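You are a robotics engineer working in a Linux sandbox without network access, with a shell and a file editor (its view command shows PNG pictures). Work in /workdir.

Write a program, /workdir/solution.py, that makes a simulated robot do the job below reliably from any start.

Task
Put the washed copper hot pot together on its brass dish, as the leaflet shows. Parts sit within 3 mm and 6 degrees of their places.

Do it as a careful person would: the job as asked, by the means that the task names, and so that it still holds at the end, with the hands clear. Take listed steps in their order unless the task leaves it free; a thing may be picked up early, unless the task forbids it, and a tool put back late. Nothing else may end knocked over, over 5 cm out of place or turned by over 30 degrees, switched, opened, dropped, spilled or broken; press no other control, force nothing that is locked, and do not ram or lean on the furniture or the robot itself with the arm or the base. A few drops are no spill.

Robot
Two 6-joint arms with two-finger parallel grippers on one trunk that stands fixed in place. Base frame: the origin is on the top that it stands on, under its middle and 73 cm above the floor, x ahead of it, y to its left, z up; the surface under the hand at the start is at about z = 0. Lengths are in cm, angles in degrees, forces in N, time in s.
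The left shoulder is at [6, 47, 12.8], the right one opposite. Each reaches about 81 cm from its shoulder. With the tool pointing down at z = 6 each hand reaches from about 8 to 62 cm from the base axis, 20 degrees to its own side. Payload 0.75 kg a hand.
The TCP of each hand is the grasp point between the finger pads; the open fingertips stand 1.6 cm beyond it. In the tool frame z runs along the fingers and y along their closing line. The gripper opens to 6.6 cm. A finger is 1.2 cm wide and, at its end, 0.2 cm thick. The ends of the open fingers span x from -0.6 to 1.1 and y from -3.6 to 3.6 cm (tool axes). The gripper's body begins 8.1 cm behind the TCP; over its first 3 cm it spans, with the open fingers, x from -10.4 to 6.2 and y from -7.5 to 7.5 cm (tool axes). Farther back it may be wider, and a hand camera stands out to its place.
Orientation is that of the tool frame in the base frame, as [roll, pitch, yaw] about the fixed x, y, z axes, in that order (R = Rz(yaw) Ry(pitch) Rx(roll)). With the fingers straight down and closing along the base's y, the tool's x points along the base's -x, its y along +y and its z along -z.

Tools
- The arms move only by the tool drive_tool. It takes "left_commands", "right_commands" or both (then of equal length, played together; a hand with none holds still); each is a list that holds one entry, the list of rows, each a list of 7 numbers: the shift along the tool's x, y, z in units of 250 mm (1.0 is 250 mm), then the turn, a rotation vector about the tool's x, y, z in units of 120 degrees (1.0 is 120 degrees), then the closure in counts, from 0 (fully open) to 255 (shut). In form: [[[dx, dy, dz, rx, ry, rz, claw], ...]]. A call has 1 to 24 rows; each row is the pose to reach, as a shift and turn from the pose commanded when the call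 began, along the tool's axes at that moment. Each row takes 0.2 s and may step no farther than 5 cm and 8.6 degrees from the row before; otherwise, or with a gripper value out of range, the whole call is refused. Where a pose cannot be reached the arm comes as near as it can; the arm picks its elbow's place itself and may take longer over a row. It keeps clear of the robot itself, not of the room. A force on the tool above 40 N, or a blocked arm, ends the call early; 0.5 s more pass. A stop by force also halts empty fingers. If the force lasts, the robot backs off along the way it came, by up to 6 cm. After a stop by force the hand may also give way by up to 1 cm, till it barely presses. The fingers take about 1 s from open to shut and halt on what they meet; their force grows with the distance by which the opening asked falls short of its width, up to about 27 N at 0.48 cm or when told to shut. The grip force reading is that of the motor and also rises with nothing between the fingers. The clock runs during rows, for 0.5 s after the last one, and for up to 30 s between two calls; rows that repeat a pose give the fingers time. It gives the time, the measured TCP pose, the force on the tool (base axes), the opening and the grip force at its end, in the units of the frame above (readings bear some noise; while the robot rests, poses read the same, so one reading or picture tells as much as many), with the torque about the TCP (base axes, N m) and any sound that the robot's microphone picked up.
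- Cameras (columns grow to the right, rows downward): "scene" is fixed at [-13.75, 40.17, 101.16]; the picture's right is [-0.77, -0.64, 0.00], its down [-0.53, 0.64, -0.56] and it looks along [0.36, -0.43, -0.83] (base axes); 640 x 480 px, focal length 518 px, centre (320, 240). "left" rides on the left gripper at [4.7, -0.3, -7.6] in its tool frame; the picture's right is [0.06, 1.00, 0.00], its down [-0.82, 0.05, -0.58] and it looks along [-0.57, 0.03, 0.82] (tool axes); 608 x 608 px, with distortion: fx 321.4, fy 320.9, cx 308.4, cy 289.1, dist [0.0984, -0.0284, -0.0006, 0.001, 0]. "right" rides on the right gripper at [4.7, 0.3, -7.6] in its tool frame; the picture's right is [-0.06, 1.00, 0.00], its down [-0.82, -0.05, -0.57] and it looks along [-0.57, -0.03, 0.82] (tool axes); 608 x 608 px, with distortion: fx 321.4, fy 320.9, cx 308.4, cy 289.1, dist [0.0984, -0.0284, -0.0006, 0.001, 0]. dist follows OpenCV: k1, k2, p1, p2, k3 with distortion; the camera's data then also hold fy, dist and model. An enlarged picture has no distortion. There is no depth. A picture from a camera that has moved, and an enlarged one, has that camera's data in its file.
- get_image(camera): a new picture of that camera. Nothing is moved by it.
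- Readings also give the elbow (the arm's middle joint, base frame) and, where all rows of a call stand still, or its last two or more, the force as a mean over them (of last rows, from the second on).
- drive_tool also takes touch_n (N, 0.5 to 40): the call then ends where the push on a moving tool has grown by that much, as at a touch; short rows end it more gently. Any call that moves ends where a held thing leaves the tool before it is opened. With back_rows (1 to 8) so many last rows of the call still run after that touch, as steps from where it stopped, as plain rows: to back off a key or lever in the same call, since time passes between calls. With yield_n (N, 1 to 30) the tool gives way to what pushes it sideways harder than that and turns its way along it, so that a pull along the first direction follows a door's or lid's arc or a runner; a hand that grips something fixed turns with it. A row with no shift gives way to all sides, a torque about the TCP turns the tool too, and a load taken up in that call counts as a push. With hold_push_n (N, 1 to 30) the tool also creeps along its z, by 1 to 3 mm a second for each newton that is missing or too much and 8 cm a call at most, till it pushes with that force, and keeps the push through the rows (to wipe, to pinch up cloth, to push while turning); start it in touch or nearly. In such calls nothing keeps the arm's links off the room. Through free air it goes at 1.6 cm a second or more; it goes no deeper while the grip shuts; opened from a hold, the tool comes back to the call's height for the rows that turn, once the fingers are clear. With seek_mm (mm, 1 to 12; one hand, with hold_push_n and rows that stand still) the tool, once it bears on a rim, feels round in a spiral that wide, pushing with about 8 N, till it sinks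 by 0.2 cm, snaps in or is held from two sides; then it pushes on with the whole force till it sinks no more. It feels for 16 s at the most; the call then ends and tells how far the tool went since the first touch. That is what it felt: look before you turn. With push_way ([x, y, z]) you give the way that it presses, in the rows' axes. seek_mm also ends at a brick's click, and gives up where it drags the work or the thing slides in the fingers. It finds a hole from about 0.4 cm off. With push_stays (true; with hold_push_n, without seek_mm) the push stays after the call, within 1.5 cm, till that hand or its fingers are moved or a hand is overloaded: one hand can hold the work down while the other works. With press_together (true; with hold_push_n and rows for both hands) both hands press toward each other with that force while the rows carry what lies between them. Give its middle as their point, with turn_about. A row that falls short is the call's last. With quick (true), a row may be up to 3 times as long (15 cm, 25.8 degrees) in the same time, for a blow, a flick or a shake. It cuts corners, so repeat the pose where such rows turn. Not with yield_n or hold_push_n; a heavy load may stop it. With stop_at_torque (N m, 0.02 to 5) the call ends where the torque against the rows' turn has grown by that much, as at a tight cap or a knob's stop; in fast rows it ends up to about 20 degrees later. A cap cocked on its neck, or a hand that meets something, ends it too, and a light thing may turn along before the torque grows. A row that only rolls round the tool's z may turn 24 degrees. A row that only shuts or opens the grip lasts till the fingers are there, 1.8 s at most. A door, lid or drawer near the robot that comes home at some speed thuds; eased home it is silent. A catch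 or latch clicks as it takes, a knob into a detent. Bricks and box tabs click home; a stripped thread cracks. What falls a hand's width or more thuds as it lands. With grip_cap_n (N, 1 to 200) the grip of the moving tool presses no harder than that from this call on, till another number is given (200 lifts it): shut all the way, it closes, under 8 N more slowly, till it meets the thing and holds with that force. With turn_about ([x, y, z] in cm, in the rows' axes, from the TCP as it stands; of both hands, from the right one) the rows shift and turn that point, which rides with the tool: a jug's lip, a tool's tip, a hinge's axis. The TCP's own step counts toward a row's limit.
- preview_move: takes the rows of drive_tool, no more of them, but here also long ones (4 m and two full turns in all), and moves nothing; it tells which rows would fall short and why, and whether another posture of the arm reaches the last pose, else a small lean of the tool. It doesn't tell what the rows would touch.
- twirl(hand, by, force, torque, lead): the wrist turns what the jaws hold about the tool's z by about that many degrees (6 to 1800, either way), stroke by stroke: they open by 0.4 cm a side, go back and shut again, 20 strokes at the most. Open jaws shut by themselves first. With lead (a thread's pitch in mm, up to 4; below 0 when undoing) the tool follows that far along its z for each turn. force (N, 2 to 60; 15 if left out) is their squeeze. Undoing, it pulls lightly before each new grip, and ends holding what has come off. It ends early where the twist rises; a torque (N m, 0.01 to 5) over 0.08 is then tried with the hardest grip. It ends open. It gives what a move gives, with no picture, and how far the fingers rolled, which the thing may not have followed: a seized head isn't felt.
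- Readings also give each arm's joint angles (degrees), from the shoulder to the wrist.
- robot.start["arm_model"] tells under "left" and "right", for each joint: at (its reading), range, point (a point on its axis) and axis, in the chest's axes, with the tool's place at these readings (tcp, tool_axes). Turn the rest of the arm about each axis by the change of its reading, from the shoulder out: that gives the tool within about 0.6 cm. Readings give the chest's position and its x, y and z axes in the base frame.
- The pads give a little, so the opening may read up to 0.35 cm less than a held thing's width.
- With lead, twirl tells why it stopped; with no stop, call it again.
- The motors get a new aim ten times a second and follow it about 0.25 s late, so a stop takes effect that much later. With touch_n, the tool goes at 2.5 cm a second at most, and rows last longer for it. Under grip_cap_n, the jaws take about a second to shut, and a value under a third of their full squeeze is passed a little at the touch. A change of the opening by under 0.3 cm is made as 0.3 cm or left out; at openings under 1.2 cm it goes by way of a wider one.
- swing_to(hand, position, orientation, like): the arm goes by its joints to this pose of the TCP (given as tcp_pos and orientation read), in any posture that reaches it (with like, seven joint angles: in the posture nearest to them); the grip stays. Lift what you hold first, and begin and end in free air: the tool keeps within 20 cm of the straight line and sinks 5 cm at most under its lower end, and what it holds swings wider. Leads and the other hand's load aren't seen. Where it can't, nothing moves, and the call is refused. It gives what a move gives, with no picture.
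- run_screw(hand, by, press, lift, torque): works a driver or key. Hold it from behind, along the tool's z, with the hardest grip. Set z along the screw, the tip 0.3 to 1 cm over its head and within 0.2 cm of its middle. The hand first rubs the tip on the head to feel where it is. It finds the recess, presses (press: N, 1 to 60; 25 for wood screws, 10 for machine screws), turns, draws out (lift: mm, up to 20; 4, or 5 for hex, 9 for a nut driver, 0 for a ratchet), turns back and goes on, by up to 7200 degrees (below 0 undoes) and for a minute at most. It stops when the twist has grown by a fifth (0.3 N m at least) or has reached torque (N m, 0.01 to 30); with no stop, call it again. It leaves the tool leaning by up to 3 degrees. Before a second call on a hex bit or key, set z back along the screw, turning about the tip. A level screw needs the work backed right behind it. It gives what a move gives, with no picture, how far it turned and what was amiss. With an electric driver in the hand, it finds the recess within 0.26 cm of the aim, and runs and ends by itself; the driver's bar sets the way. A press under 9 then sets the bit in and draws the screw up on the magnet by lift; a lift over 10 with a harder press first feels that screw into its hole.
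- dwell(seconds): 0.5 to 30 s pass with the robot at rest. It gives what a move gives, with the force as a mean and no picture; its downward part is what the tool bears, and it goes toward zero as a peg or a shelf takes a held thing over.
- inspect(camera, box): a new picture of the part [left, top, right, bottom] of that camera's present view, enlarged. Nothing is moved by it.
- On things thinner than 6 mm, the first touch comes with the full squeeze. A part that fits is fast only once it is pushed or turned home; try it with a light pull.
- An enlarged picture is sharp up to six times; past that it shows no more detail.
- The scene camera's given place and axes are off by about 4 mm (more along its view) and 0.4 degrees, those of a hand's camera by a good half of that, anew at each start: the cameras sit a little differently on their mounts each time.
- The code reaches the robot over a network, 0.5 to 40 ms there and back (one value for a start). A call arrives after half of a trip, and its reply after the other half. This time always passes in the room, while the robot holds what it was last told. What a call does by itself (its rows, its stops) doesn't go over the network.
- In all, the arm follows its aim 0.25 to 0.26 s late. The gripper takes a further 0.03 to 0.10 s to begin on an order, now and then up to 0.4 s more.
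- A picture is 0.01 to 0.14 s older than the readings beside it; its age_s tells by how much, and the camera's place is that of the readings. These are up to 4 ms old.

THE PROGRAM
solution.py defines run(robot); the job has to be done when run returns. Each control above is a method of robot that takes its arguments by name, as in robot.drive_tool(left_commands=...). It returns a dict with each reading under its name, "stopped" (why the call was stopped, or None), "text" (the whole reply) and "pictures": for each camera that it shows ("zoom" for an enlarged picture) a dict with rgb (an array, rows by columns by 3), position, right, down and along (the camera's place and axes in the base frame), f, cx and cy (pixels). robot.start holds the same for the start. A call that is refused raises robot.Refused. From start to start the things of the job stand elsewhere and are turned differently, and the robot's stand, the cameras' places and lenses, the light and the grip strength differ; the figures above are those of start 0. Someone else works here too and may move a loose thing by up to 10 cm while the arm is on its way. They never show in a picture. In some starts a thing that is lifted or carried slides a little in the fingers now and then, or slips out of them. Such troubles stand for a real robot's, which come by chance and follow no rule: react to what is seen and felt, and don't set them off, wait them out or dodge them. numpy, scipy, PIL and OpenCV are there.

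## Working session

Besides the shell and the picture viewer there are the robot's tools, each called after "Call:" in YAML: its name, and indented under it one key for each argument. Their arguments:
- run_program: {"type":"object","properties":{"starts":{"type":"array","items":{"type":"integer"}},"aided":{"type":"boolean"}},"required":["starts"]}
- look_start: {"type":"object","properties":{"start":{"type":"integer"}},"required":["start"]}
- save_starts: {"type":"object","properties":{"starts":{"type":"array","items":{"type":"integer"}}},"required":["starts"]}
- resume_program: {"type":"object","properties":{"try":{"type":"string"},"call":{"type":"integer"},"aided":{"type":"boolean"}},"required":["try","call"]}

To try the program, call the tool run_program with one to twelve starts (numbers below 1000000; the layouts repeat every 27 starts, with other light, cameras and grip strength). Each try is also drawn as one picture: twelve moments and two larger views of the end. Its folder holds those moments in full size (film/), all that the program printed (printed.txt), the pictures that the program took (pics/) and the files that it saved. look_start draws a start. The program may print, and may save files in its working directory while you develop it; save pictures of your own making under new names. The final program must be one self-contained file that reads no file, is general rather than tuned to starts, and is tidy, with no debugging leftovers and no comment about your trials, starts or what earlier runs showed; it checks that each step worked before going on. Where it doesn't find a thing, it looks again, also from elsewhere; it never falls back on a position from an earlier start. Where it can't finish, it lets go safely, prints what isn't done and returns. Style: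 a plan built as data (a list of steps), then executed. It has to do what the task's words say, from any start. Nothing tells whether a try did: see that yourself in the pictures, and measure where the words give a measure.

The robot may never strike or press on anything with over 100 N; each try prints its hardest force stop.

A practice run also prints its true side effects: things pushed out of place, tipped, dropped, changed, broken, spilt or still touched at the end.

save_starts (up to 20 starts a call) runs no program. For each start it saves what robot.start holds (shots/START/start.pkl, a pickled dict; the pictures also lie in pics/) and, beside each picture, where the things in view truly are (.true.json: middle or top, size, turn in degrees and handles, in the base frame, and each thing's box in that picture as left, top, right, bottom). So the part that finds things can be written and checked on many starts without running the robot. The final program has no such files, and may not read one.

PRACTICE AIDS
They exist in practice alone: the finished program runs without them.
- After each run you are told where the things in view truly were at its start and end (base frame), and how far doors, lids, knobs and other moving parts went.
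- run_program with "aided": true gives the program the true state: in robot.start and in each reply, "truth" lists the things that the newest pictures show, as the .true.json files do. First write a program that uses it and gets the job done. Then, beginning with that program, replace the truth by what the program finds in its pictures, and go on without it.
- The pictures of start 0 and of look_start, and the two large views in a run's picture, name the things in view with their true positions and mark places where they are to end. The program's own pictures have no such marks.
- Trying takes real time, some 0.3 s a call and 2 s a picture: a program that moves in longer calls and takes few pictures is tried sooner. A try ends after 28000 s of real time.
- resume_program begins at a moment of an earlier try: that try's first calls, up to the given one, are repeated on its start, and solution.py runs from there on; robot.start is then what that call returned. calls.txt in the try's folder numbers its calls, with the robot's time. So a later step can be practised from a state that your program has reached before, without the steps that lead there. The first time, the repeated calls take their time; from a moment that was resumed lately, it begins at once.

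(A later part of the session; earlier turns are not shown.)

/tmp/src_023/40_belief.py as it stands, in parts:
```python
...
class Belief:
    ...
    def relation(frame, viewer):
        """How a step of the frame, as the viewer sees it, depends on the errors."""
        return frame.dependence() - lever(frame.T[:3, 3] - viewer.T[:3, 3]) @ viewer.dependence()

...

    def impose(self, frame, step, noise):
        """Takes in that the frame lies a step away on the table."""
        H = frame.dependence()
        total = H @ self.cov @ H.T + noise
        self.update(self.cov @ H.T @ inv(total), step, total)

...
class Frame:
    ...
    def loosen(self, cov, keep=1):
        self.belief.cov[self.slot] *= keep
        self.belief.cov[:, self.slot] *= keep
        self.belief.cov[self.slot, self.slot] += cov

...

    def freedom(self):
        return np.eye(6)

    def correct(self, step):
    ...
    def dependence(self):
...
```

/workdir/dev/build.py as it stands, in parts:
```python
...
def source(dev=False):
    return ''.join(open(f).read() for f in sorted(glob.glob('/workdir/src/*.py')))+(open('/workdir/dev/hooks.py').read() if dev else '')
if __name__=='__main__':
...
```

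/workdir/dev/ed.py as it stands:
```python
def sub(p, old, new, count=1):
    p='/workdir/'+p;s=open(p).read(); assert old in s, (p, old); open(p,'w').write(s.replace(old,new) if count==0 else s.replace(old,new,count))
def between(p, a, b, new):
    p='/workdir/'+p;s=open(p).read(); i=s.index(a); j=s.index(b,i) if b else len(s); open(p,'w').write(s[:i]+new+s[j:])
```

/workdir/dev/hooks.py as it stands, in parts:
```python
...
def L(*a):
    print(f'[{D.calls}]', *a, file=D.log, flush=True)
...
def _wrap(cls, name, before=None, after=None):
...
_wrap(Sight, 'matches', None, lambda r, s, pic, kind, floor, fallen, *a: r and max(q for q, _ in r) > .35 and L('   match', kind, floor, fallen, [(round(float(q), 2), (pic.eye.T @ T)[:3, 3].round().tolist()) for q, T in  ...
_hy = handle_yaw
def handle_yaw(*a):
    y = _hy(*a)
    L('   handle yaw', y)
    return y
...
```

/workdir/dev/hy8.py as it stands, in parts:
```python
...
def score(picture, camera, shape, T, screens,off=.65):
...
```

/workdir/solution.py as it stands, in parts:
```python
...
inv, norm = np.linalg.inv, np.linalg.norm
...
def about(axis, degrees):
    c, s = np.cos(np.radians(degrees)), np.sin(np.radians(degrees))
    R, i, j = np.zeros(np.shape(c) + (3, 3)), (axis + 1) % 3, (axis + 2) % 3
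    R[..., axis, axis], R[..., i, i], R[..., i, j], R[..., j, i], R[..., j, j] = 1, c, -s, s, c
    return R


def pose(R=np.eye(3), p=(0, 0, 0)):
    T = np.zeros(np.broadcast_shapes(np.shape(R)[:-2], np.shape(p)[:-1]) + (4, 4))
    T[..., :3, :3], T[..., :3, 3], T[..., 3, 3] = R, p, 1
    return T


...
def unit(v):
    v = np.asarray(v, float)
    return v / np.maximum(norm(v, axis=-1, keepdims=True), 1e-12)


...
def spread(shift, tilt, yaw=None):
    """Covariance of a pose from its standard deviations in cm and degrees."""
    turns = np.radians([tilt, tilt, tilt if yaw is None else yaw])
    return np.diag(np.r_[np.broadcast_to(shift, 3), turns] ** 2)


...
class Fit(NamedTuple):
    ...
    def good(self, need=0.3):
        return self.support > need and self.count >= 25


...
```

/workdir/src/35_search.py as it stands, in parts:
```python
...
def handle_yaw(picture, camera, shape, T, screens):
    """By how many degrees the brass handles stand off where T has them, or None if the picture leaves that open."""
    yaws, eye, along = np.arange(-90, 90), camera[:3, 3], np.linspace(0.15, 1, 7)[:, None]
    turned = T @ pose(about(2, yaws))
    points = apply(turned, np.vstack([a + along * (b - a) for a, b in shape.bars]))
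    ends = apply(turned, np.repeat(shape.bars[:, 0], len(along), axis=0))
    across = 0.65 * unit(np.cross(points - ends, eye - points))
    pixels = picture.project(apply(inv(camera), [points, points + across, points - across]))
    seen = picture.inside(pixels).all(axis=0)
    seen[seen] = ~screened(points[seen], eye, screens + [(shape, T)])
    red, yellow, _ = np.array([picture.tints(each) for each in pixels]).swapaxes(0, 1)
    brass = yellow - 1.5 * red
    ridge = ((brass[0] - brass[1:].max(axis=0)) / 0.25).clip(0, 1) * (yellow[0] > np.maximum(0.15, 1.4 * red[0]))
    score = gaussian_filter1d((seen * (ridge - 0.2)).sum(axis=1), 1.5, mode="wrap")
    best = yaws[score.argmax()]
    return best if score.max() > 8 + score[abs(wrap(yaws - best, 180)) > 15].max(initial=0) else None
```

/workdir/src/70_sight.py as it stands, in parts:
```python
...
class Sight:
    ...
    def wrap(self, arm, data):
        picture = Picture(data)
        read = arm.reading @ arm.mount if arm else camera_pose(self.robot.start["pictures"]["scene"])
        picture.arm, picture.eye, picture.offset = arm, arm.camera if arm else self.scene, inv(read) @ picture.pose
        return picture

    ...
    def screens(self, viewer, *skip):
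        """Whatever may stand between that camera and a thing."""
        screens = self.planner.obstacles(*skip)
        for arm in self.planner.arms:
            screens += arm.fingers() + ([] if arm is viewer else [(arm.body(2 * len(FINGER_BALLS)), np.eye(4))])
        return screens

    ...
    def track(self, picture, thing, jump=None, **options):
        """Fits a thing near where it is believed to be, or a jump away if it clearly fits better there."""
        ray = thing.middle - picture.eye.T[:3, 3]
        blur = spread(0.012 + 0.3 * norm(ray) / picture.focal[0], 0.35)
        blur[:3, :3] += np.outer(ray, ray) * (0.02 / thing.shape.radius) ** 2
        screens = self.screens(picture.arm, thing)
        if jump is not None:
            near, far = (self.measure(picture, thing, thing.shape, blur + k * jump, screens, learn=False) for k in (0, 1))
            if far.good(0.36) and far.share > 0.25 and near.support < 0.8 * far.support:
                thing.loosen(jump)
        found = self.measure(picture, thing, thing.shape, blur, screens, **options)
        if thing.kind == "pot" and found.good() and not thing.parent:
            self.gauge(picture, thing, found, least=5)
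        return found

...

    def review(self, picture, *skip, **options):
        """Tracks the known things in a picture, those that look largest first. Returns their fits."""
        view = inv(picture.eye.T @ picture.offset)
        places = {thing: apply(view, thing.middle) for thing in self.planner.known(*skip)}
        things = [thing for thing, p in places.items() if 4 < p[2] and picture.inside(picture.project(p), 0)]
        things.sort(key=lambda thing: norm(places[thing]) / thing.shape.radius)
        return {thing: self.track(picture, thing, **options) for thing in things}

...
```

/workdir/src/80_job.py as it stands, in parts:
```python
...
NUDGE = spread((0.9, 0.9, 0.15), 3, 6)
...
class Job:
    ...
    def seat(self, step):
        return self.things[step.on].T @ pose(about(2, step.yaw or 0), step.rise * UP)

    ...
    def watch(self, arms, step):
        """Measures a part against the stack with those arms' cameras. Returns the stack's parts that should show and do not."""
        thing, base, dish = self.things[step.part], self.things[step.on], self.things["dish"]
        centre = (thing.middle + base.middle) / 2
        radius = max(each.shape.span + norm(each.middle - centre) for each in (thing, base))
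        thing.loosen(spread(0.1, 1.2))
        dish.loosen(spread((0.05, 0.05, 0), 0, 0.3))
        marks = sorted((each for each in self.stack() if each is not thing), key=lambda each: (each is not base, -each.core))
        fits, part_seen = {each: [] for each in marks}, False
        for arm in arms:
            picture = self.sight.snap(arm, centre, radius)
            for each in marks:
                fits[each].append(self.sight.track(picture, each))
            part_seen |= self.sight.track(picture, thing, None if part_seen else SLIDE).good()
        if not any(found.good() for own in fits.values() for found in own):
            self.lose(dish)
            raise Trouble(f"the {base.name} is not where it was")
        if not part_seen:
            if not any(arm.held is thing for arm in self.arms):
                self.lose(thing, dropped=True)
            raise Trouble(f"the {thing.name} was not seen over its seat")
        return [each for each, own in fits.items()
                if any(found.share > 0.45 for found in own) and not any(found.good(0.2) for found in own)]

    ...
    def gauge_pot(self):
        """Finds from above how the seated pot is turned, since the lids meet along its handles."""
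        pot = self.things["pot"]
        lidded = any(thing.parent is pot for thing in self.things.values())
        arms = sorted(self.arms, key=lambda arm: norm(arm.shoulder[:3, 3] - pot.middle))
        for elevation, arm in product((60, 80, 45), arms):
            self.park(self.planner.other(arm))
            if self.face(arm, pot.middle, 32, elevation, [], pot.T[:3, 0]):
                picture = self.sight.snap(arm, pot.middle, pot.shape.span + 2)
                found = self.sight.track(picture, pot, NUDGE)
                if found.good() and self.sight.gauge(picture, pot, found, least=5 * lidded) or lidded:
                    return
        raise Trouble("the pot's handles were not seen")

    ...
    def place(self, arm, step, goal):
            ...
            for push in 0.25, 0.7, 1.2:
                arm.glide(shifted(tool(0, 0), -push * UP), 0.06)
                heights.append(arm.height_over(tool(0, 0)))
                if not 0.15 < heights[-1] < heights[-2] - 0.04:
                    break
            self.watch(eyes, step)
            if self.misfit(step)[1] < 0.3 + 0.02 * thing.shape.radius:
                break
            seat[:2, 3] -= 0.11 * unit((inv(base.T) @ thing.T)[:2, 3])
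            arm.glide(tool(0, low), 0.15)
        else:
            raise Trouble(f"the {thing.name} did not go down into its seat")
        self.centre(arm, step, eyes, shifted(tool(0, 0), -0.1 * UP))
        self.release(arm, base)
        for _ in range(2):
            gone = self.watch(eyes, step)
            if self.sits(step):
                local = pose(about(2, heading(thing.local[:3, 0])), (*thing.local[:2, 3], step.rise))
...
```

```bash
cd /workdir; grep -n "GAUGE\|handle yaw\|PLACE lid\|PICK lid\|TROUBLE\|watch None\|glide off\|release" runs/024_start220/log.txt | awk -F'[][]' '{print}' | sed -n '/GAUGE/,/PICK pipe/p' | cut -c1-200 | head -90; cat dev/hy9.py; cat dev/fitsdb.py
```

```text
389:[204] GAUGE
393:[206]    handle yaw 0
394:[206] PICK lid 1 left lean 0 [31.5  32.77  0.34] tilt 2 q [-29.   5. 125.   3.  52.   8.] t 414.0
406:[213]   glide off [ 0.   -0.07  0.03] lag-sag [ 0.21 -0.08  0.15 -0.07 -0.11  0.17]
410:[216] PLACE lid 1 left
418:[222]   watch None rel [0.02 2.04 6.92] tilt 2.4 yaw -0.2 sd [0.07 0.08 0.04] misfit [2.05 7.29] []
426:[228]   watch None rel [0.04 0.22 1.41] tilt 0.7 yaw 1.1 sd [0.05 0.1  0.06] misfit [0.27 1.51] []
432:[231]   watch None rel [-0.01  0.15  1.17] tilt 0.2 yaw -0.0 sd [0.05 0.09 0.05] misfit [0.15 1.19] []
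433:[232]   glide off [0.06 0.07 0.59] lag-sag [-0.06  0.44  0.46 -0.17 -0.61 -0.24]
434:[233]   glide off [0.14 0.12 0.92] lag-sag [-0.2   0.8   0.56 -0.11 -0.65 -0.37]
435:[234]   glide off [0.17 0.1  1.41] lag-sag [-0.11  1.24  0.85 -0.32 -0.87 -0.05]
441:[236]   watch None rel [0.05 0.1  0.75] tilt 5.7 yaw -1.5 sd [0.05 0.09 0.05] misfit [0.18 1.61] []
442:[237]   glide off [ 0.18  0.14 -0.07] lag-sag [-0.28 -0.18  0.13 -0.21 -0.5  -0.07]
448:[245]   watch None rel [ 0.07 -0.12  1.51] tilt 2.5 yaw -0.6 sd [0.04 0.06 0.04] misfit [0.17 1.88] []
449:[246]   glide off [0.1  0.16 0.73] lag-sag [-0.1   0.88  0.05 -0.28 -0.21  0.08]
450:[247]   glide off [0.05 0.25 1.09] lag-sag [-0.11  1.31  0.07 -0.3  -0.45  0.18]
451:[248]   glide off [0.06 0.24 1.57] lag-sag [-0.08  1.98 -0.01 -0.37 -0.28  0.11]
456:[250]   watch None rel [ 0.14 -0.02  0.91] tilt 6.7 yaw -0.2 sd [0.04 0.06 0.04] misfit [0.15 1.9 ] []
457:[251]   glide off [0.04 0.04 0.34] lag-sag [ 0.01  0.59 -0.18 -0.26 -0.02  0.28]
463:[257]   watch None rel [-0.06 -0.05  1.29] tilt 0.7 yaw -0.3 sd [0.04 0.05 0.04] misfit [0.1  1.39] []
464:[258]   glide off [0.06 0.22 0.56] lag-sag [-0.22  0.97 -0.44 -0.04  0.13 -0.  ]
465:[259]   glide off [0.05 0.23 0.98] lag-sag [-0.2   1.28 -0.1  -0.06 -0.21 -0.11]
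470:[261]   watch None rel [-0.02  0.06  0.78] tilt 6.2 yaw -0.4 sd [0.04 0.06 0.04] misfit [0.08 1.7 ] []
471:[262]   glide off [ 0.16 -0.12  0.23] lag-sag [-0.14  0.52 -0.16  0.13  0.51  0.16]
478:[270]   watch None rel [-0.02 -0.07  1.34] tilt 0.9 yaw 0.1 sd [0.04 0.05 0.04] misfit [0.08 1.48] []
479:[271]   glide off [0.09 0.22 0.86] lag-sag [-0.24  1.29 -0.36 -0.03  0.13 -0.14]
480:[272]   glide off [0.01 0.35 1.04] lag-sag [-0.23  1.26 -0.1  -0.11 -0.62  0.02]
481:[273]   glide off [0.01 0.31 1.49] lag-sag [-0.16  1.68  0.16 -0.21 -0.76  0.39]
486:[275]   watch None rel [0.07 0.08 0.84] tilt 6.5 yaw -0.1 sd [0.04 0.06 0.04] misfit [0.11 1.81] []
487:[276]   glide off [ 0.14  0.01 -0.1 ] lag-sag [-0.2  -0.26  0.3   0.04 -0.46  0.06]
495:[284]   watch None rel [-0.03 -0.4   1.89] tilt 5.2 yaw -1.0 sd [0.05 0.06 0.04] misfit [0.44 2.67] []
496:[284] TROUBLE in place the lid 1 cannot be brought to its seat in this grip
502:[292]   glide off [ 0.18 -0.08  1.01] lag-sag [-0.36  1.34  0.28  0.48 -0.83 -0.39]
503:[292]   release
522:[302] GAUGE
526:[304]    handle yaw 3
527:[304] PICK lid 1 left lean 0 [47.08 42.36  0.46] tilt 1 q [-10.  23. 102.   3.  53. -30.] t 619.1
535:[311]   glide off [-0.05 -0.06 -0.13] lag-sag [ 0.15 -0.2  -0.04 -0.08  0.03 -0.04]
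539:[314] PLACE lid 1 left
548:[321]   watch None rel [0.25 1.78 7.19] tilt 3.1 yaw -2.1 sd [0.07 0.08 0.04] misfit [1.9  7.65] []
557:[327]   watch None rel [ 0.07 -0.09  1.34] tilt 1.3 yaw 2.9 sd [0.04 0.05 0.04] misfit [0.25 1.53] []
564:[331]   watch None rel [-0.03 -0.07  1.32] tilt 2.6 yaw 1.0 sd [0.04 0.05 0.04] misfit [0.12 1.7 ] []
565:[332]   glide off [0.06 0.1  0.68] lag-sag [-0.11  0.58  0.43 -0.07 -0.55 -0.17]
566:[333]   glide off [0.11 0.08 1.07] lag-sag [-0.1   0.91  0.69 -0.17 -0.73 -0.37]
567:[334]   glide off [0.11 0.07 1.48] lag-sag [-0.06  1.45  0.65 -0.24 -0.63 -0.39]
573:[336]   watch None rel [-0.04 -0.05  0.88] tilt 6.2 yaw -0.3 sd [0.05 0.06 0.04] misfit [0.08 1.8 ] []
574:[337]   glide off [-0.06  0.04 -0.05] lag-sag [ 0.07 -0.05  0.03 -0.09 -0.27 -0.09]
581:[339]   watch None rel [0.02 0.1  1.36] tilt 0.8 yaw -0.3 sd [0.04 0.06 0.04] misfit [0.11 1.48] []
582:[340]   glide off [0.04 0.01 0.42] lag-sag [-0.07  0.15  0.58  0.05 -0.6  -0.45]
583:[341]   glide off [ 0.14 -0.05  0.6 ] lag-sag [-0.11  0.1   1.02 -0.   -0.82 -0.81]
589:[343]   watch None rel [ 0.13 -0.05  0.  ] tilt 0.7 yaw -0.2 sd [0.04 0.05 0.04] misfit [0.15 0.11] []
592:[343]   release
600:[348]   watch None rel [ 0.15 -0.09  0.01] tilt 1.0 yaw -0.2 sd [0.03 0.04 0.04] misfit [0.18 0.15] []
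613:[355] GAUGE
617:[357]    handle yaw 0
618:[357] PICK lid 2 left lean -20 [34.3  23.87  1.04] tilt 1 q [-36.  24. 102. -15.  67. 140.] t 720.7
626:[365]   glide off [ 0.1  -0.06  0.2 ] lag-sag [-0.05  0.16  0.23  0.03 -0.22 -0.06]
630:[368] PLACE lid 2 left
641:[375]   watch None rel [0.05 1.51 6.74] tilt 0.4 yaw 0.1 sd [0.05 0.06 0.04] misfit [1.52 6.79] []
653:[385]   watch None rel [ 0.17 -0.13  1.35] tilt 0.6 yaw 0.1 sd [0.04 0.04 0.03] misfit [0.22 1.43] []
664:[391]   watch None rel [-0.03 -0.1   1.1 ] tilt 0.1 yaw 0.2 sd [0.03 0.04 0.03] misfit [0.12 1.11] []
665:[392]   glide off [ 0.01 -0.13  0.78] lag-sag [ 0.01  0.61  0.31  0.19  0.09 -0.06]
666:[393]   glide off [ 0.08 -0.25  1.22] lag-sag [ 0.03  0.86  0.6   0.15  0.15 -0.17]
675:[395]   watch None rel [0.04 0.26 0.45] tilt 0.7 yaw 0.5 sd [0.04 0.05 0.03] misfit [0.29 0.57] []
676:[396]   glide off [-0.13 -0.12 -0.07] lag-sag [ 0.22 -0.3   0.43 -0.08 -0.47  0.42]
686:[403]   watch None rel [ 0.04 -0.09  1.28] tilt 0.2 yaw -0.2 sd [0.03 0.04 0.03] misfit [0.11 1.3 ] []
687:[404]   glide off [-0.13 -0.04  0.7 ] lag-sag [ 0.17  0.95 -0.41 -0.09  0.55  0.5 ]
688:[405]   glide off [-0.02 -0.23  1.11] lag-sag [0.12 0.85 0.46 0.12 0.09 0.46]
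697:[407]   watch None rel [0.16 0.12 0.33] tilt 1.6 yaw 0.6 sd [0.03 0.05 0.03] misfit [0.23 0.57] []
698:[408]   glide off [-0.07  0.02 -0.11] lag-sag [ 0.05  0.07 -0.33  0.01  0.25  0.22]
708:[410]   watch None rel [-0.   -0.16  1.19] tilt 0.2 yaw 0.1 sd [0.03 0.04 0.03] misfit [0.17 1.21] []
709:[411]   glide off [-0.04  0.08  0.36] lag-sag [-0.01  0.63 -0.42 -0.01  0.36 -0.01]
718:[413]   watch None rel [-0.08 -0.16  0.07] tilt 0.7 yaw 0.6 sd [0.03 0.04 0.03] misfit [0.2  0.18] []
720:[414]   glide off [-0.04  0.03  0.1 ] lag-sag [ 0.05  0.26 -0.28 -0.11  0.24  0.25]
729:[416]   watch None rel [-0.03 -0.06 -0.03] tilt 0.4 yaw 0.4 sd [0.03 0.05 0.03] misfit [0.08 0.08] []
731:[416]   release
741:[421]   watch None rel [-0.02 -0.1  -0.08] tilt 0.6 yaw 0.7 sd [0.03 0.05 0.03] misfit [0.13 0.16] []
759:[435] TROUBLE in pick the pipe is not where it was
784:[450]   glide off [-0.04 -0.03 -0.22] lag-sag [ 0.09 -0.27  0.11 -0.07  0.06 -0.23]
803:[460]   watch None rel [ 0.29 -0.3   4.74] tilt 0.6 yaw 74.6 sd [0.04 0.05 0.04] misfit [0.42 4.77] []
815:[470]   watch None rel [ 0.02 -0.06  2.5 ] tilt 0.3 yaw 74.9 sd [0.03 0.04 0.03] misfit [0.06 2.51] []
816:[471]   glide off [-0.05  0.02  0.23] lag-sag [-0.02  0.14  0.27  0.16 -0.36 -0.31]
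826:[473]   watch None rel [-0.08  0.06 -0.01] tilt 0.6 yaw 74.6 sd [0.03 0.04 0.03] misfit [0.1  0.03] []
828:[474]   glide off [-0.09 -0.02  0.22] lag-sag [ 0.1   0.13  0.24 -0.   -0.32  0.13]
838:[476]   watch None rel [ 0.   -0.06  0.14] tilt 0.1 yaw 74.8 sd [0.03 0.04 0.03] misfit [0.06 0.14] []
840:[476]   release
852:[480]   watch None rel [ 0.02 -0.02 -0.01] tilt 0.5 yaw 74.8 sd [0.03 0.04 0.03] misfit [0.03 0.03] []
869:[494]   glide off [-0.05 -0.02  0.04] lag-sag [ 0.02  0.05  0.08 -0.21 -0.19  0.12]
885:[504]   watch None rel [-0.22 -0.35  1.79] tilt 0.4 yaw 29.1 sd [0.04 0.04 0.04] misfit [0.42 1.81] []
896:[512]   watch None rel [-0.07 -0.04  1.16] tilt 0.3 yaw 30.2 sd [0.03 0.04 0.03] misfit [0.08 1.18] []
from fitsdb import *
import copy
def est(picture, camera, bars, T, screens):
    shape=SHAPES['pot']
    yaws, eye, along = np.arange(-30, 31), camera[:3, 3], np.linspace(0.15, 1, 7)[:, None]
    turned = T @ pose(about(2, yaws))
    points = apply(turned, np.vstack([a + along * (b - a) for a, b in bars]))
    ends = apply(turned, np.repeat(bars[:, 0], len(along), axis=0))
    across = .65 * unit(np.cross(points - ends, eye - points))
    pixels = picture.project(apply(inv(camera), [points, points + across, points - across]))
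    seen = picture.inside(pixels).all(axis=0)
    seen[seen] = ~screened(points[seen], eye, screens + [(shape, T)])
    red, yellow, _ = np.array([picture.tints(each) for each in pixels]).swapaxes(0, 1)
    brass = yellow - 1.5 * red
    ridge = ((brass[0] - brass[1:].max(axis=0)) / 0.25).clip(0, 1) * (yellow[0] > np.maximum(0.15, 1.4 * red[0]))
    s=gaussian_filter1d((seen*(ridge-.2)).sum(1),1.5,mode='nearest');b=s[1:-1].argmax()+1
    return yaws[b]+.5*(s[b+1]-s[b-1])/(2*s[b]-s[b+1]-s[b-1]+1e-9),s[b]-s[abs(yaws-yaws[b])>15].max(initial=0)
def bars(r=10.28,z=4.75,y=1.6,z0=4.4):
    b=[(8.3,-y-.17,z0),(r-.58,-y,z-.02),(r,-y+.6,z),(r,y-.6,z),(r-.58,y,z-.02),(8.3,y+.17,z0)]
    return np.array([[(s*x,yy,zz) for x,yy,zz in b[i:i+2]] for s in(1,-1) for i in(0,2,4)])
data=[]
for run in sorted(glob.glob('../runs/024*')):
    pots=list(records(run,'pot'));lids={r['call']:r for r in records(run,'lid') if r['name']=='lid 1'}
    g=[r for r in pots if r['phase']=='gauge'][-1];pic=loadpic(g['file'])
    l=fit(pic,g['cam'],SHAPES['lid'],g['T']@pose(p=5.1*UP),spread(.15,.5,3),[(SHAPES['pot'],g['T'])])
    ref=wrap(heading(g['T'][:3,0])+est(pic,g['cam'],bars(),g['T'],screens_of(g))[0]-heading(l.T[:3,0]),180)
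    print(run[8:],'handles - lid1 from above',round(ref,2),round(l.support,2))
    last=max(r['call'] for r in pots if r['phase']=='placelid1')
    for r in pots:
        if r['call'] in lids and (r['phase']=='placelid2' or r['phase']=='placelid1' and r['call']>=last-1) and r['share']>.25 and lids[r['call']]['count']>80:
            data.append((run[12:],r,loadpic(r['file']),heading(lids[r['call']]['T'][:3,0])+ref))
for kw in (dict(),dict(r=10.4),dict(z=4.9,z0=4.55),dict(z=4.6,z0=4.25),dict(r=10.4,y=1.7),dict(r=10.4,z=4.6,z0=4.25)):
    R=np.array([(wrap(heading(r['T'][:3,0])+e-want,180),m) for _,r,pic,want in data for e,m in [est(pic,r['cam'],bars(**kw),r['T'],screens_of(r))]])
    print(kw,len(R),[(t,int((R[:,1]>t).sum()),np.sqrt((R[R[:,1]>t,0]**2).mean()).round(2),abs(R[R[:,1]>t,0]).max().round(1)) for t in(3,5,8)],'mean margin',R[:,1].mean().round(2))
    if not kw:
        for n in sorted({d[0] for d in data}): print('  ',n,[(round(e,1),round(m)) for d,(e,m) in zip(data,R) if d[0]==n])
from tools import *
import re,functools
@functools.lru_cache(None)
def picfiles(run):
    calls=[int(l.split()[0]) for l in open(run+'/calls.txt') if 'inspect' in l or 'get_image' in l]
    fs=sorted((f for f in glob.glob(run+'/pics/*.png') if not f.split('/')[-1].startswith('000_')),key=lambda f:int(f.split('/')[-1].split('_')[0]))
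    return dict(zip(calls,fs))
def screens_of(r):
    out=[]
    for s,S in r['screens']:
        if isinstance(s,str): out.append((SHAPES[s],S))
        else:
            o=object.__new__(Block if 'planes' in s else Balls); o.__dict__=s; out.append((o,S))
    return out
def records(pattern,kind):
    for run in sorted(glob.glob(pattern)):
        try: fits=pickle.load(open(run+'/fits.pkl','rb'))
        except Exception: continue
        for r in fits:
            if r['name'].split()[0]==kind and r['call'] in picfiles(run):
                r['file']=picfiles(run)[r['call']];r['run']=run;yield r
```

```bash
cd /workdir; cp -r src /tmp/src_024; cat > /tmp/e.py <<'EOF'
import sys; sys.path.insert(0,'/workdir/dev')
from ed import *
sub('src/35_search.py','''    best = yaws[score.argmax()]
    return best if score.max() > 8 + score[abs(wrap(yaws - best, 180)) > 15].max(initial=0) else None
''','''    best = score.argmax()
    before, here, after = score.take(best + np.arange(-1, 2), mode="wrap")
    if here < 8 + score[abs(wrap(yaws - yaws[best], 180)) > 15].max(initial=0):
        return None
    return yaws[best] + 0.5 * (after - before) / max(2 * here - before - after, 1e-6)
''')
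sub('src/40_belief.py','''    def impose(self, frame, step, noise):
        """Takes in that the frame lies a step away on the table."""
        H = frame.dependence()
''','''    def impose(self, frame, step, noise, viewer=None):
        """Takes in that the frame lies a step away, on the table or as the viewer sees it."""
        H = self.relation(frame, viewer) if viewer else frame.dependence()
''')
sub('src/40_belief.py','''    def freedom(self):
        return np.eye(6)
''','''    def spin(self, degrees):
        """Turns the frame about its own z and leaves what rides on it in place."""
        self.local = self.local @ pose(about(2, degrees))
        for each in self.belief.frames:
            if each.parent is self:
                each.local = pose(about(2, -degrees)) @ each.local

    def freedom(self):
        return np.eye(6)
''')
between('src/70_sight.py','            self.gauge(picture, thing, found, least=5)','    def review','''            self.gauge(picture, thing, least=5)
        return found

    def gauge(self, picture, pot, least):
        """Turns the pot as its handles show, if they are off by at least so much. Returns whether they were seen."""
        yaw = handle_yaw(picture, picture.eye.T @ picture.offset, pot.shape, pot.T, self.screens(picture.arm, pot))
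        if yaw is not None and abs(yaw) >= least:
            pot.local = pot.local @ pose(about(2, yaw))
            pot.loosen(spread(0, 0, 10))
            self.belief.impose(pot, np.zeros(6), spread(100, 1000, 0.5), picture.eye)
        return yaw is not None

''')
sub('src/80_job.py','''                found = self.sight.track(picture, pot, NUDGE)
                if found.good() and self.sight.gauge(picture, pot, found, least=5 * lidded) or lidded:
''','''                if self.sight.track(picture, pot, NUDGE).good() and self.sight.gauge(picture, pot, 5 * lidded) or lidded:
''')
sub('src/80_job.py','''            seat[:2, 3] -= 0.11 * unit((inv(base.T) @ thing.T)[:2, 3])
''','''            slope = (inv(base.T) @ thing.T)[2, 0]
            if step.yaw is not None and abs(slope) > 0.055:
                base.spin(1.3 * np.sign(slope))     # a lid's raised corner lies on a tab of the pot
            else:
                seat[:2, 3] -= 0.11 * unit((inv(base.T) @ thing.T)[:2, 3])
''')
sub('src/80_job.py','''        """Measures a part against the stack with those arms' cameras. Returns the stack's parts that should show and do not."""''','''        """Measures a part against the stack with those arms' cameras. Returns the stacked parts found missing."""''')
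sub('dev/hooks.py',"_hy = handle_yaw","_wrap(Frame, 'spin', lambda s, d: L('  SPIN', d))\n_hy = handle_yaw")
EOF
python3 /tmp/e.py; python3 dev/build.py; python3 -c "import ast;ast.parse(open('solution.py').read())"; grep -n "pot.loosen\|reset(inv(grasp)" src/*.py
```

```text
src/70_sight.py:87:            pot.loosen(spread(0, 0, 10))
src/80_job.py:213:        thing.reset(inv(grasp), spread(0.2, 3), arm.tool)
```

Call:
run_program:
  starts: [222,223,224,225,226,227,228,229,230,231]

```text
start 222: the program ran to its end; ended at 706 s after 371 calls; force stops 0; side effects: none; picture: runs/025_start222/film.png
truly, at the start (base frame, cm): brass dish middle [31.7, -21.5, 1.7], turned 123.0 degrees; ash pan middle [17.3, 1.1, 1.9], turned -170.0 degrees; charcoal grate middle [10.5, -21.5, 0.8], turned 126.0 degrees; copper pedestal middle [36.2, -1.0, 3.8], turned 96.0 degrees; copper pot middle [40.0, -46.5, 5.8], turned -90.0 degrees; half lid middle [49.0, 18.1, 2.3], turned -93.0 degrees; half lid middle [23.4, 17.0, 2.3], turned -171.0 degrees; chimney pipe middle [21.4, -48.0, 4.1], turned -90.0 degrees; damper middle [16.8, -59.8, 2.1], turned 40.0 degrees; white prep board middle [35.5, -21.0, 0.4], turned -90.0 degrees; hot pot leaflet middle [67.3, -21.6, 13.3], turned -90.0 degrees
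truly, at the end (base frame, cm): brass dish middle [31.7, -21.4, 1.7], turned 123.0 degrees; ash pan middle [31.7, -21.4, 2.7], turned -137.0 degrees; copper pedestal middle [31.7, -21.5, 4.4], turned 89.0 degrees; copper pot middle [31.7, -21.5, 11.6], turned -63.0 degrees; half lid middle [35.7, -19.5, 13.3], turned -64.0 degrees; half lid middle [27.7, -23.4, 13.3], turned 116.0 degrees; chimney pipe middle [31.7, -21.5, 17.7], turned -49.0 degrees; damper middle [31.7, -21.4, 21.8], turned -71.0 degrees; white prep board middle [35.5, -21.0, 0.4], turned -90.0 degrees
The hot pot stands assembled on its dish.
calls 371 pics 139 wall 491 cpu 47 clock 706.0

start 223: the program ran to its end; ended at 782 s after 389 calls; force stops 0; side effects: none; picture: runs/025_start223/film.png
truly, at the start (base frame, cm): brass dish middle [41.6, 8.0, 1.7], turned 13.0 degrees; ash pan middle [16.6, 8.3, 1.8], turned 17.0 degrees; charcoal grate middle [18.1, -28.3, 1.6], turned 97.0 degrees; copper pedestal middle [46.7, 25.0, 3.8], turned -49.0 degrees; copper pot middle [42.9, -18.4, 5.8], turned 79.0 degrees; half lid middle [47.2, 44.6, 2.3], turned -30.0 degrees; half lid middle [17.1, 26.0, 2.2], turned -40.0 degrees; chimney pipe middle [12.9, -5.3, 3.3], turned -70.0 degrees; damper middle [6.0, -13.8, 1.6], turned 47.0 degrees; white prep board middle [35.5, 9.0, 0.4], turned -90.0 degrees; hot pot leaflet middle [66.1, 6.2, 13.3], turned -91.0 degrees
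truly, at the end (base frame, cm): brass dish middle [41.6, 8.0, 1.7], turned 13.0 degrees; copper pedestal middle [41.6, 7.9, 4.4], turned -141.0 degrees; copper pot middle [41.6, 7.9, 11.6], turned 39.0 degrees; half lid middle [44.4, 4.5, 13.3], turned -141.0 degrees; half lid middle [38.8, 11.4, 13.3], turned 38.0 degrees; chimney pipe middle [41.5, 7.9, 17.7], turned -30.0 degrees; damper middle [41.5, 7.9, 21.8], turned 118.0 degrees
Setback: the pedestal is not where it was.
The hot pot stands assembled on its dish.
calls 389 pics 138 wall 531 cpu 54 clock 782.1

start 224: the program ran to its end; ended at 770 s after 400 calls; force stops 0; side effects: none; picture: runs/025_start224/film.png
truly, at the start (base frame, cm): brass dish middle [37.6, -19.4, 1.7], turned 176.0 degrees; ash pan middle [13.7, 11.0, 1.8], turned 2.0 degrees; charcoal grate middle [18.6, -24.2, 1.6], turned -84.0 degrees; copper pedestal middle [30.8, -1.3, 3.8], turned -34.0 degrees; copper pot middle [39.4, -42.4, 5.8], turned -88.0 degrees; half lid middle [42.0, 23.1, 2.3], turned -62.0 degrees; half lid middle [20.4, 25.5, 2.3], turned -127.0 degrees; chimney pipe middle [20.0, -37.2, 4.1], turned -36.0 degrees; damper middle [20.2, -55.0, 2.4], turned -87.0 degrees; white prep board middle [33.8, -17.2, 0.4], turned -88.0 degrees; hot pot leaflet middle [65.7, -12.0, 13.3], turned -90.0 degrees
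truly, at the end (base frame, cm): brass dish middle [37.6, -19.4, 1.7], turned 176.0 degrees; ash pan middle [37.7, -19.3, 2.7], turned -121.0 degrees; copper pedestal middle [37.7, -19.3, 4.4], turned -52.0 degrees; copper pot middle [37.6, -19.2, 11.6], turned -171.0 degrees; half lid middle [36.9, -14.9, 13.3], turned 9.0 degrees; half lid middle [38.2, -23.6, 13.3], turned -172.0 degrees; chimney pipe middle [37.6, -19.3, 17.7], turned -25.0 degrees; damper middle [37.7, -19.3, 21.8], turned 103.0 degrees; white prep board middle [33.8, -17.2, 0.4], turned -88.0 degrees
Setback: the pot is not where it was.
The hot pot stands assembled on its dish.
calls 400 pics 147 wall 539 cpu 52 clock 770.0

start 225: the program ran to its end; ended at 729 s after 365 calls; force stops 0; side effects: none; picture: runs/025_start225/film.png
truly, at the start (base frame, cm): brass dish middle [35.6, 6.6, 1.7], turned 98.0 degrees; ash pan middle [17.5, -0.3, 1.9], turned 166.0 degrees; charcoal grate middle [17.4, 13.5, 1.3], turned 173.0 degrees; copper pedestal middle [43.6, 24.5, 3.8], turned 25.0 degrees; copper pot middle [40.5, -15.1, 5.8], turned -90.0 degrees; half lid middle [43.3, 46.4, 2.3], turned -179.0 degrees; half lid middle [24.8, 38.4, 2.3], turned -68.0 degrees; chimney pipe middle [26.5, -11.1, 4.1], turned 30.0 degrees; damper middle [20.4, -36.4, 2.2], turned -48.0 degrees; white prep board middle [36.0, 10.4, 0.4], turned -90.0 degrees; hot pot leaflet middle [67.3, 7.1, 13.3], turned -89.0 degrees
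truly, at the end (base frame, cm): brass dish middle [35.6, 6.6, 1.7], turned 98.0 degrees; copper pedestal middle [35.6, 6.5, 4.4], turned 0.0 degrees; copper pot middle [35.6, 6.5, 11.6], turned -10.0 degrees; half lid middle [34.7, 2.2, 13.3], turned 169.0 degrees; half lid middle [36.2, 10.9, 13.3], turned -9.0 degrees; chimney pipe middle [35.6, 6.5, 17.7], turned 20.0 degrees; damper middle [35.6, 6.4, 21.8], turned 103.0 degrees
The hot pot stands assembled on its dish.
calls 365 pics 133 wall 512 cpu 49 clock 728.8

start 226: the program ran to its end; ended at 751 s after 375 calls; force stops 0; side effects: none; picture: runs/025_start226/film.png
truly, at the start (base frame, cm): brass dish middle [34.6, 7.9, 1.7], turned 76.0 degrees; ash pan middle [21.9, 24.8, 2.1], turned -124.0 degrees; charcoal grate middle [19.8, -6.9, 1.6], turned 173.0 degrees; copper pedestal middle [46.6, 29.2, 3.8], turned -14.0 degrees; copper pot middle [39.3, -28.5, 5.8], turned 66.0 degrees; half lid middle [35.1, 50.4, 2.3], turned 24.0 degrees; half lid middle [23.8, 36.5, 2.3], turned -4.0 degrees; chimney pipe middle [12.8, -26.4, 3.7], turned -42.0 degrees; damper middle [17.4, -37.9, 2.1], turned -63.0 degrees; white prep board middle [33.4, 9.1, 0.4], turned -90.0 degrees; hot pot leaflet middle [64.2, 2.4, 13.3], turned -93.0 degrees
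truly, at the end (base frame, cm): brass dish middle [34.6, 7.8, 1.7], turned 76.0 degrees; copper pedestal middle [34.6, 7.8, 4.4], turned 5.0 degrees; copper pot middle [34.6, 7.7, 11.6], turned 37.0 degrees; half lid middle [32.0, 11.1, 13.3], turned 37.0 degrees; half lid middle [37.2, 4.2, 13.3], turned -143.0 degrees; chimney pipe middle [34.7, 7.6, 17.7], turned -156.0 degrees; damper middle [34.7, 7.7, 21.8], turned 138.0 degrees
Setback: the pedestal left the fingers.
The hot pot stands assembled on its dish.
calls 375 pics 138 wall 526 cpu 52 clock 750.7

start 227: the program ran to its end; ended at 735 s after 373 calls; force stops 0; side effects: none; picture: runs/025_start227/film.png
truly, at the start (base frame, cm): brass dish middle [29.2, 3.4, 1.7], turned -38.0 degrees; ash pan middle [20.2, 25.8, 2.1], turned 111.0 degrees; charcoal grate middle [25.5, -12.8, 1.6], turned -89.0 degrees; copper pedestal middle [38.1, 25.4, 3.8], turned 127.0 degrees; copper pot middle [42.8, -25.0, 5.8], turned 76.0 degrees; half lid middle [48.0, 37.5, 2.3], turned -177.0 degrees; half lid middle [22.6, 41.4, 2.3], turned 27.0 degrees; chimney pipe middle [15.2, -16.3, 3.7], turned -153.0 degrees; damper middle [26.3, -36.0, 2.4], turned -89.0 degrees; white prep board middle [35.0, 6.4, 0.4], turned -89.0 degrees; hot pot leaflet middle [66.3, 8.1, 13.3], turned -92.0 degrees
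truly, at the end (base frame, cm): brass dish middle [29.2, 3.4, 1.7], turned -38.0 degrees; ash pan middle [29.3, 3.5, 2.7], turned 109.0 degrees; copper pedestal middle [29.2, 3.3, 4.4], turned 110.0 degrees; copper pot middle [29.2, 3.3, 11.6], turned 26.0 degrees; half lid middle [31.0, -0.7, 13.3], turned -154.0 degrees; half lid middle [27.3, 7.1, 13.3], turned 26.0 degrees; chimney pipe middle [29.2, 3.1, 17.7], turned -128.0 degrees; damper middle [29.1, 3.2, 21.8], turned -155.0 degrees
The hot pot stands assembled on its dish.
calls 373 pics 138 wall 517 cpu 52 clock 734.9

start 228: the program ran to its end; ended at 806 s after 400 calls; force stops 0; side effects: none; picture: runs/025_start228/film.png
truly, at the start (base frame, cm): brass dish middle [40.3, 9.9, 1.7], turned 156.0 degrees; ash pan middle [21.3, 16.0, 2.1], turned -153.0 degrees; charcoal grate middle [22.5, -31.9, 1.6], turned -44.0 degrees; copper pedestal middle [39.2, 27.2, 3.8], turned 1.0 degrees; copper pot middle [38.9, -28.3, 5.8], turned -90.0 degrees; half lid middle [42.1, 47.8, 2.3], turned -49.0 degrees; half lid middle [14.6, 30.5, 2.0], turned 95.0 degrees; chimney pipe middle [19.9, -18.3, 4.1], turned 88.0 degrees; damper middle [16.5, -9.7, 2.1], turned -114.0 degrees; white prep board middle [35.0, 6.7, 0.4], turned -89.0 degrees; hot pot leaflet middle [65.8, 3.9, 13.3], turned -91.0 degrees
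truly, at the end (base frame, cm): brass dish middle [40.3, 9.9, 1.7], turned 156.0 degrees; copper pot middle [40.2, 9.8, 11.6], turned -133.0 degrees; half lid middle [37.0, 12.8, 13.3], turned 47.0 degrees; half lid middle [43.4, 6.7, 13.3], turned -134.0 degrees; chimney pipe middle [40.3, 9.9, 17.7], turned 120.0 degrees; damper middle [40.4, 9.9, 21.8], turned -53.0 degrees
The hot pot stands assembled on its dish.
calls 400 pics 138 wall 549 cpu 48 clock 806.0

start 229: the program ran to its end; ended at 910 s after 450 calls; force stops 0; side effects: none; picture: runs/025_start229/film.png
truly, at the start (base frame, cm): brass dish middle [35.4, -7.7, 1.7], turned -144.0 degrees; ash pan middle [19.0, 13.0, 2.1], turned -5.0 degrees; charcoal grate middle [15.2, 2.4, 0.8], turned 82.0 degrees; copper pedestal middle [36.3, 12.2, 3.8], turned 32.0 degrees; copper pot middle [42.7, -33.0, 5.8], turned 178.0 degrees; half lid middle [51.0, 31.8, 2.3], turned -125.0 degrees; half lid middle [18.4, 32.9, 2.3], turned 47.0 degrees; chimney pipe middle [16.3, -35.3, 3.9], turned -111.0 degrees; damper middle [25.2, -33.4, 2.4], turned -16.0 degrees; white prep board middle [35.3, -4.3, 0.4], turned -91.0 degrees; hot pot leaflet middle [65.9, -0.6, 13.3], turned -90.0 degrees
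truly, at the end (base frame, cm): brass dish middle [35.5, -7.7, 1.7], turned -144.0 degrees; ash pan middle [35.5, -7.6, 2.7], turned -81.0 degrees; copper pedestal middle [35.5, -7.8, 4.4], turned -31.0 degrees; copper pot middle [35.5, -8.0, 11.6], turned -144.0 degrees; half lid middle [32.9, -4.5, 13.3], turned 36.0 degrees; half lid middle [38.2, -11.6, 13.3], turned -143.0 degrees; chimney pipe middle [35.6, -8.1, 17.7], turned 89.0 degrees; damper middle [35.6, -8.0, 21.8], turned -98.0 degrees
The hot pot stands assembled on its dish.
calls 450 pics 154 wall 616 cpu 53 clock 909.9

start 230: the program ran to its end; ended at 754 s after 373 calls; force stops 0; side effects: none; picture: runs/025_start230/film.png
truly, at the start (base frame, cm): brass dish middle [44.6, -3.3, 1.7], turned 170.0 degrees; ash pan middle [25.5, -1.7, 2.1], turned 64.0 degrees; charcoal grate middle [28.2, -21.3, 1.6], turned -157.0 degrees; copper pedestal middle [47.3, 18.7, 3.8], turned 176.0 degrees; copper pot middle [41.7, -37.9, 5.8], turned 174.0 degrees; half lid middle [44.5, 36.8, 2.3], turned 50.0 degrees; half lid middle [23.8, 35.4, 2.3], turned -81.0 degrees; chimney pipe middle [18.8, -31.3, 4.1], turned 123.0 degrees; damper middle [16.8, -15.9, 2.1], turned -127.0 degrees; white prep board middle [35.5, -1.0, 0.4], turned -90.0 degrees; hot pot leaflet middle [66.9, -0.8, 13.3], turned -91.0 degrees
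truly, at the end (base frame, cm): brass dish middle [44.6, -3.3, 1.7], turned 170.0 degrees; copper pedestal middle [44.7, -3.4, 4.4], turned -165.0 degrees; copper pot middle [44.7, -3.3, 11.6], turned 136.0 degrees; half lid middle [41.6, -6.6, 13.3], turned 137.0 degrees; half lid middle [47.7, -0.1, 13.3], turned -44.0 degrees; chimney pipe middle [44.7, -3.2, 17.7], turned 19.0 degrees; damper middle [44.7, -3.2, 21.8], turned 98.0 degrees
Setback: the lid 1 left the fingers.
The hot pot stands assembled on its dish.
calls 373 pics 135 wall 516 cpu 50 clock 753.9

start 231: the program ran to its end; ended at 773 s after 379 calls; force stops 0; side effects: none; picture: runs/025_start231/film.png
truly, at the start (base frame, cm): brass dish middle [31.1, -8.9, 1.7], turned 10.0 degrees; ash pan middle [26.4, 10.9, 2.1], turned 137.0 degrees; charcoal grate middle [13.5, -14.6, 0.8], turned 41.0 degrees; copper pedestal middle [43.4, 8.5, 3.8], turned 115.0 degrees; copper pot middle [37.2, -48.6, 5.8], turned 91.0 degrees; half lid middle [38.5, 32.4, 2.3], turned 88.0 degrees; half lid middle [18.3, 27.0, 2.3], turned -32.0 degrees; chimney pipe middle [24.1, -50.2, 4.1], turned -76.0 degrees; damper middle [15.3, -36.1, 2.1], turned 123.0 degrees; white prep board middle [34.2, -10.3, 0.4], turned -90.0 degrees; hot pot leaflet middle [65.9, -13.4, 13.3], turned -88.0 degrees
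truly, at the end (base frame, cm): brass dish middle [31.1, -9.0, 1.7], turned 10.0 degrees; copper pedestal middle [31.1, -9.0, 4.4], turned 65.0 degrees; copper pot middle [31.0, -9.1, 11.6], turned 104.0 degrees; half lid middle [35.2, -8.0, 13.3], turned -76.0 degrees; half lid middle [26.8, -10.1, 13.3], turned 105.0 degrees; chimney pipe middle [31.0, -9.1, 17.7], turned -16.0 degrees; damper middle [31.0, -9.0, 21.8], turned -45.0 degrees
The hot pot stands assembled on its dish.
calls 379 pics 139 wall 538 cpu 50 clock 773.4
```

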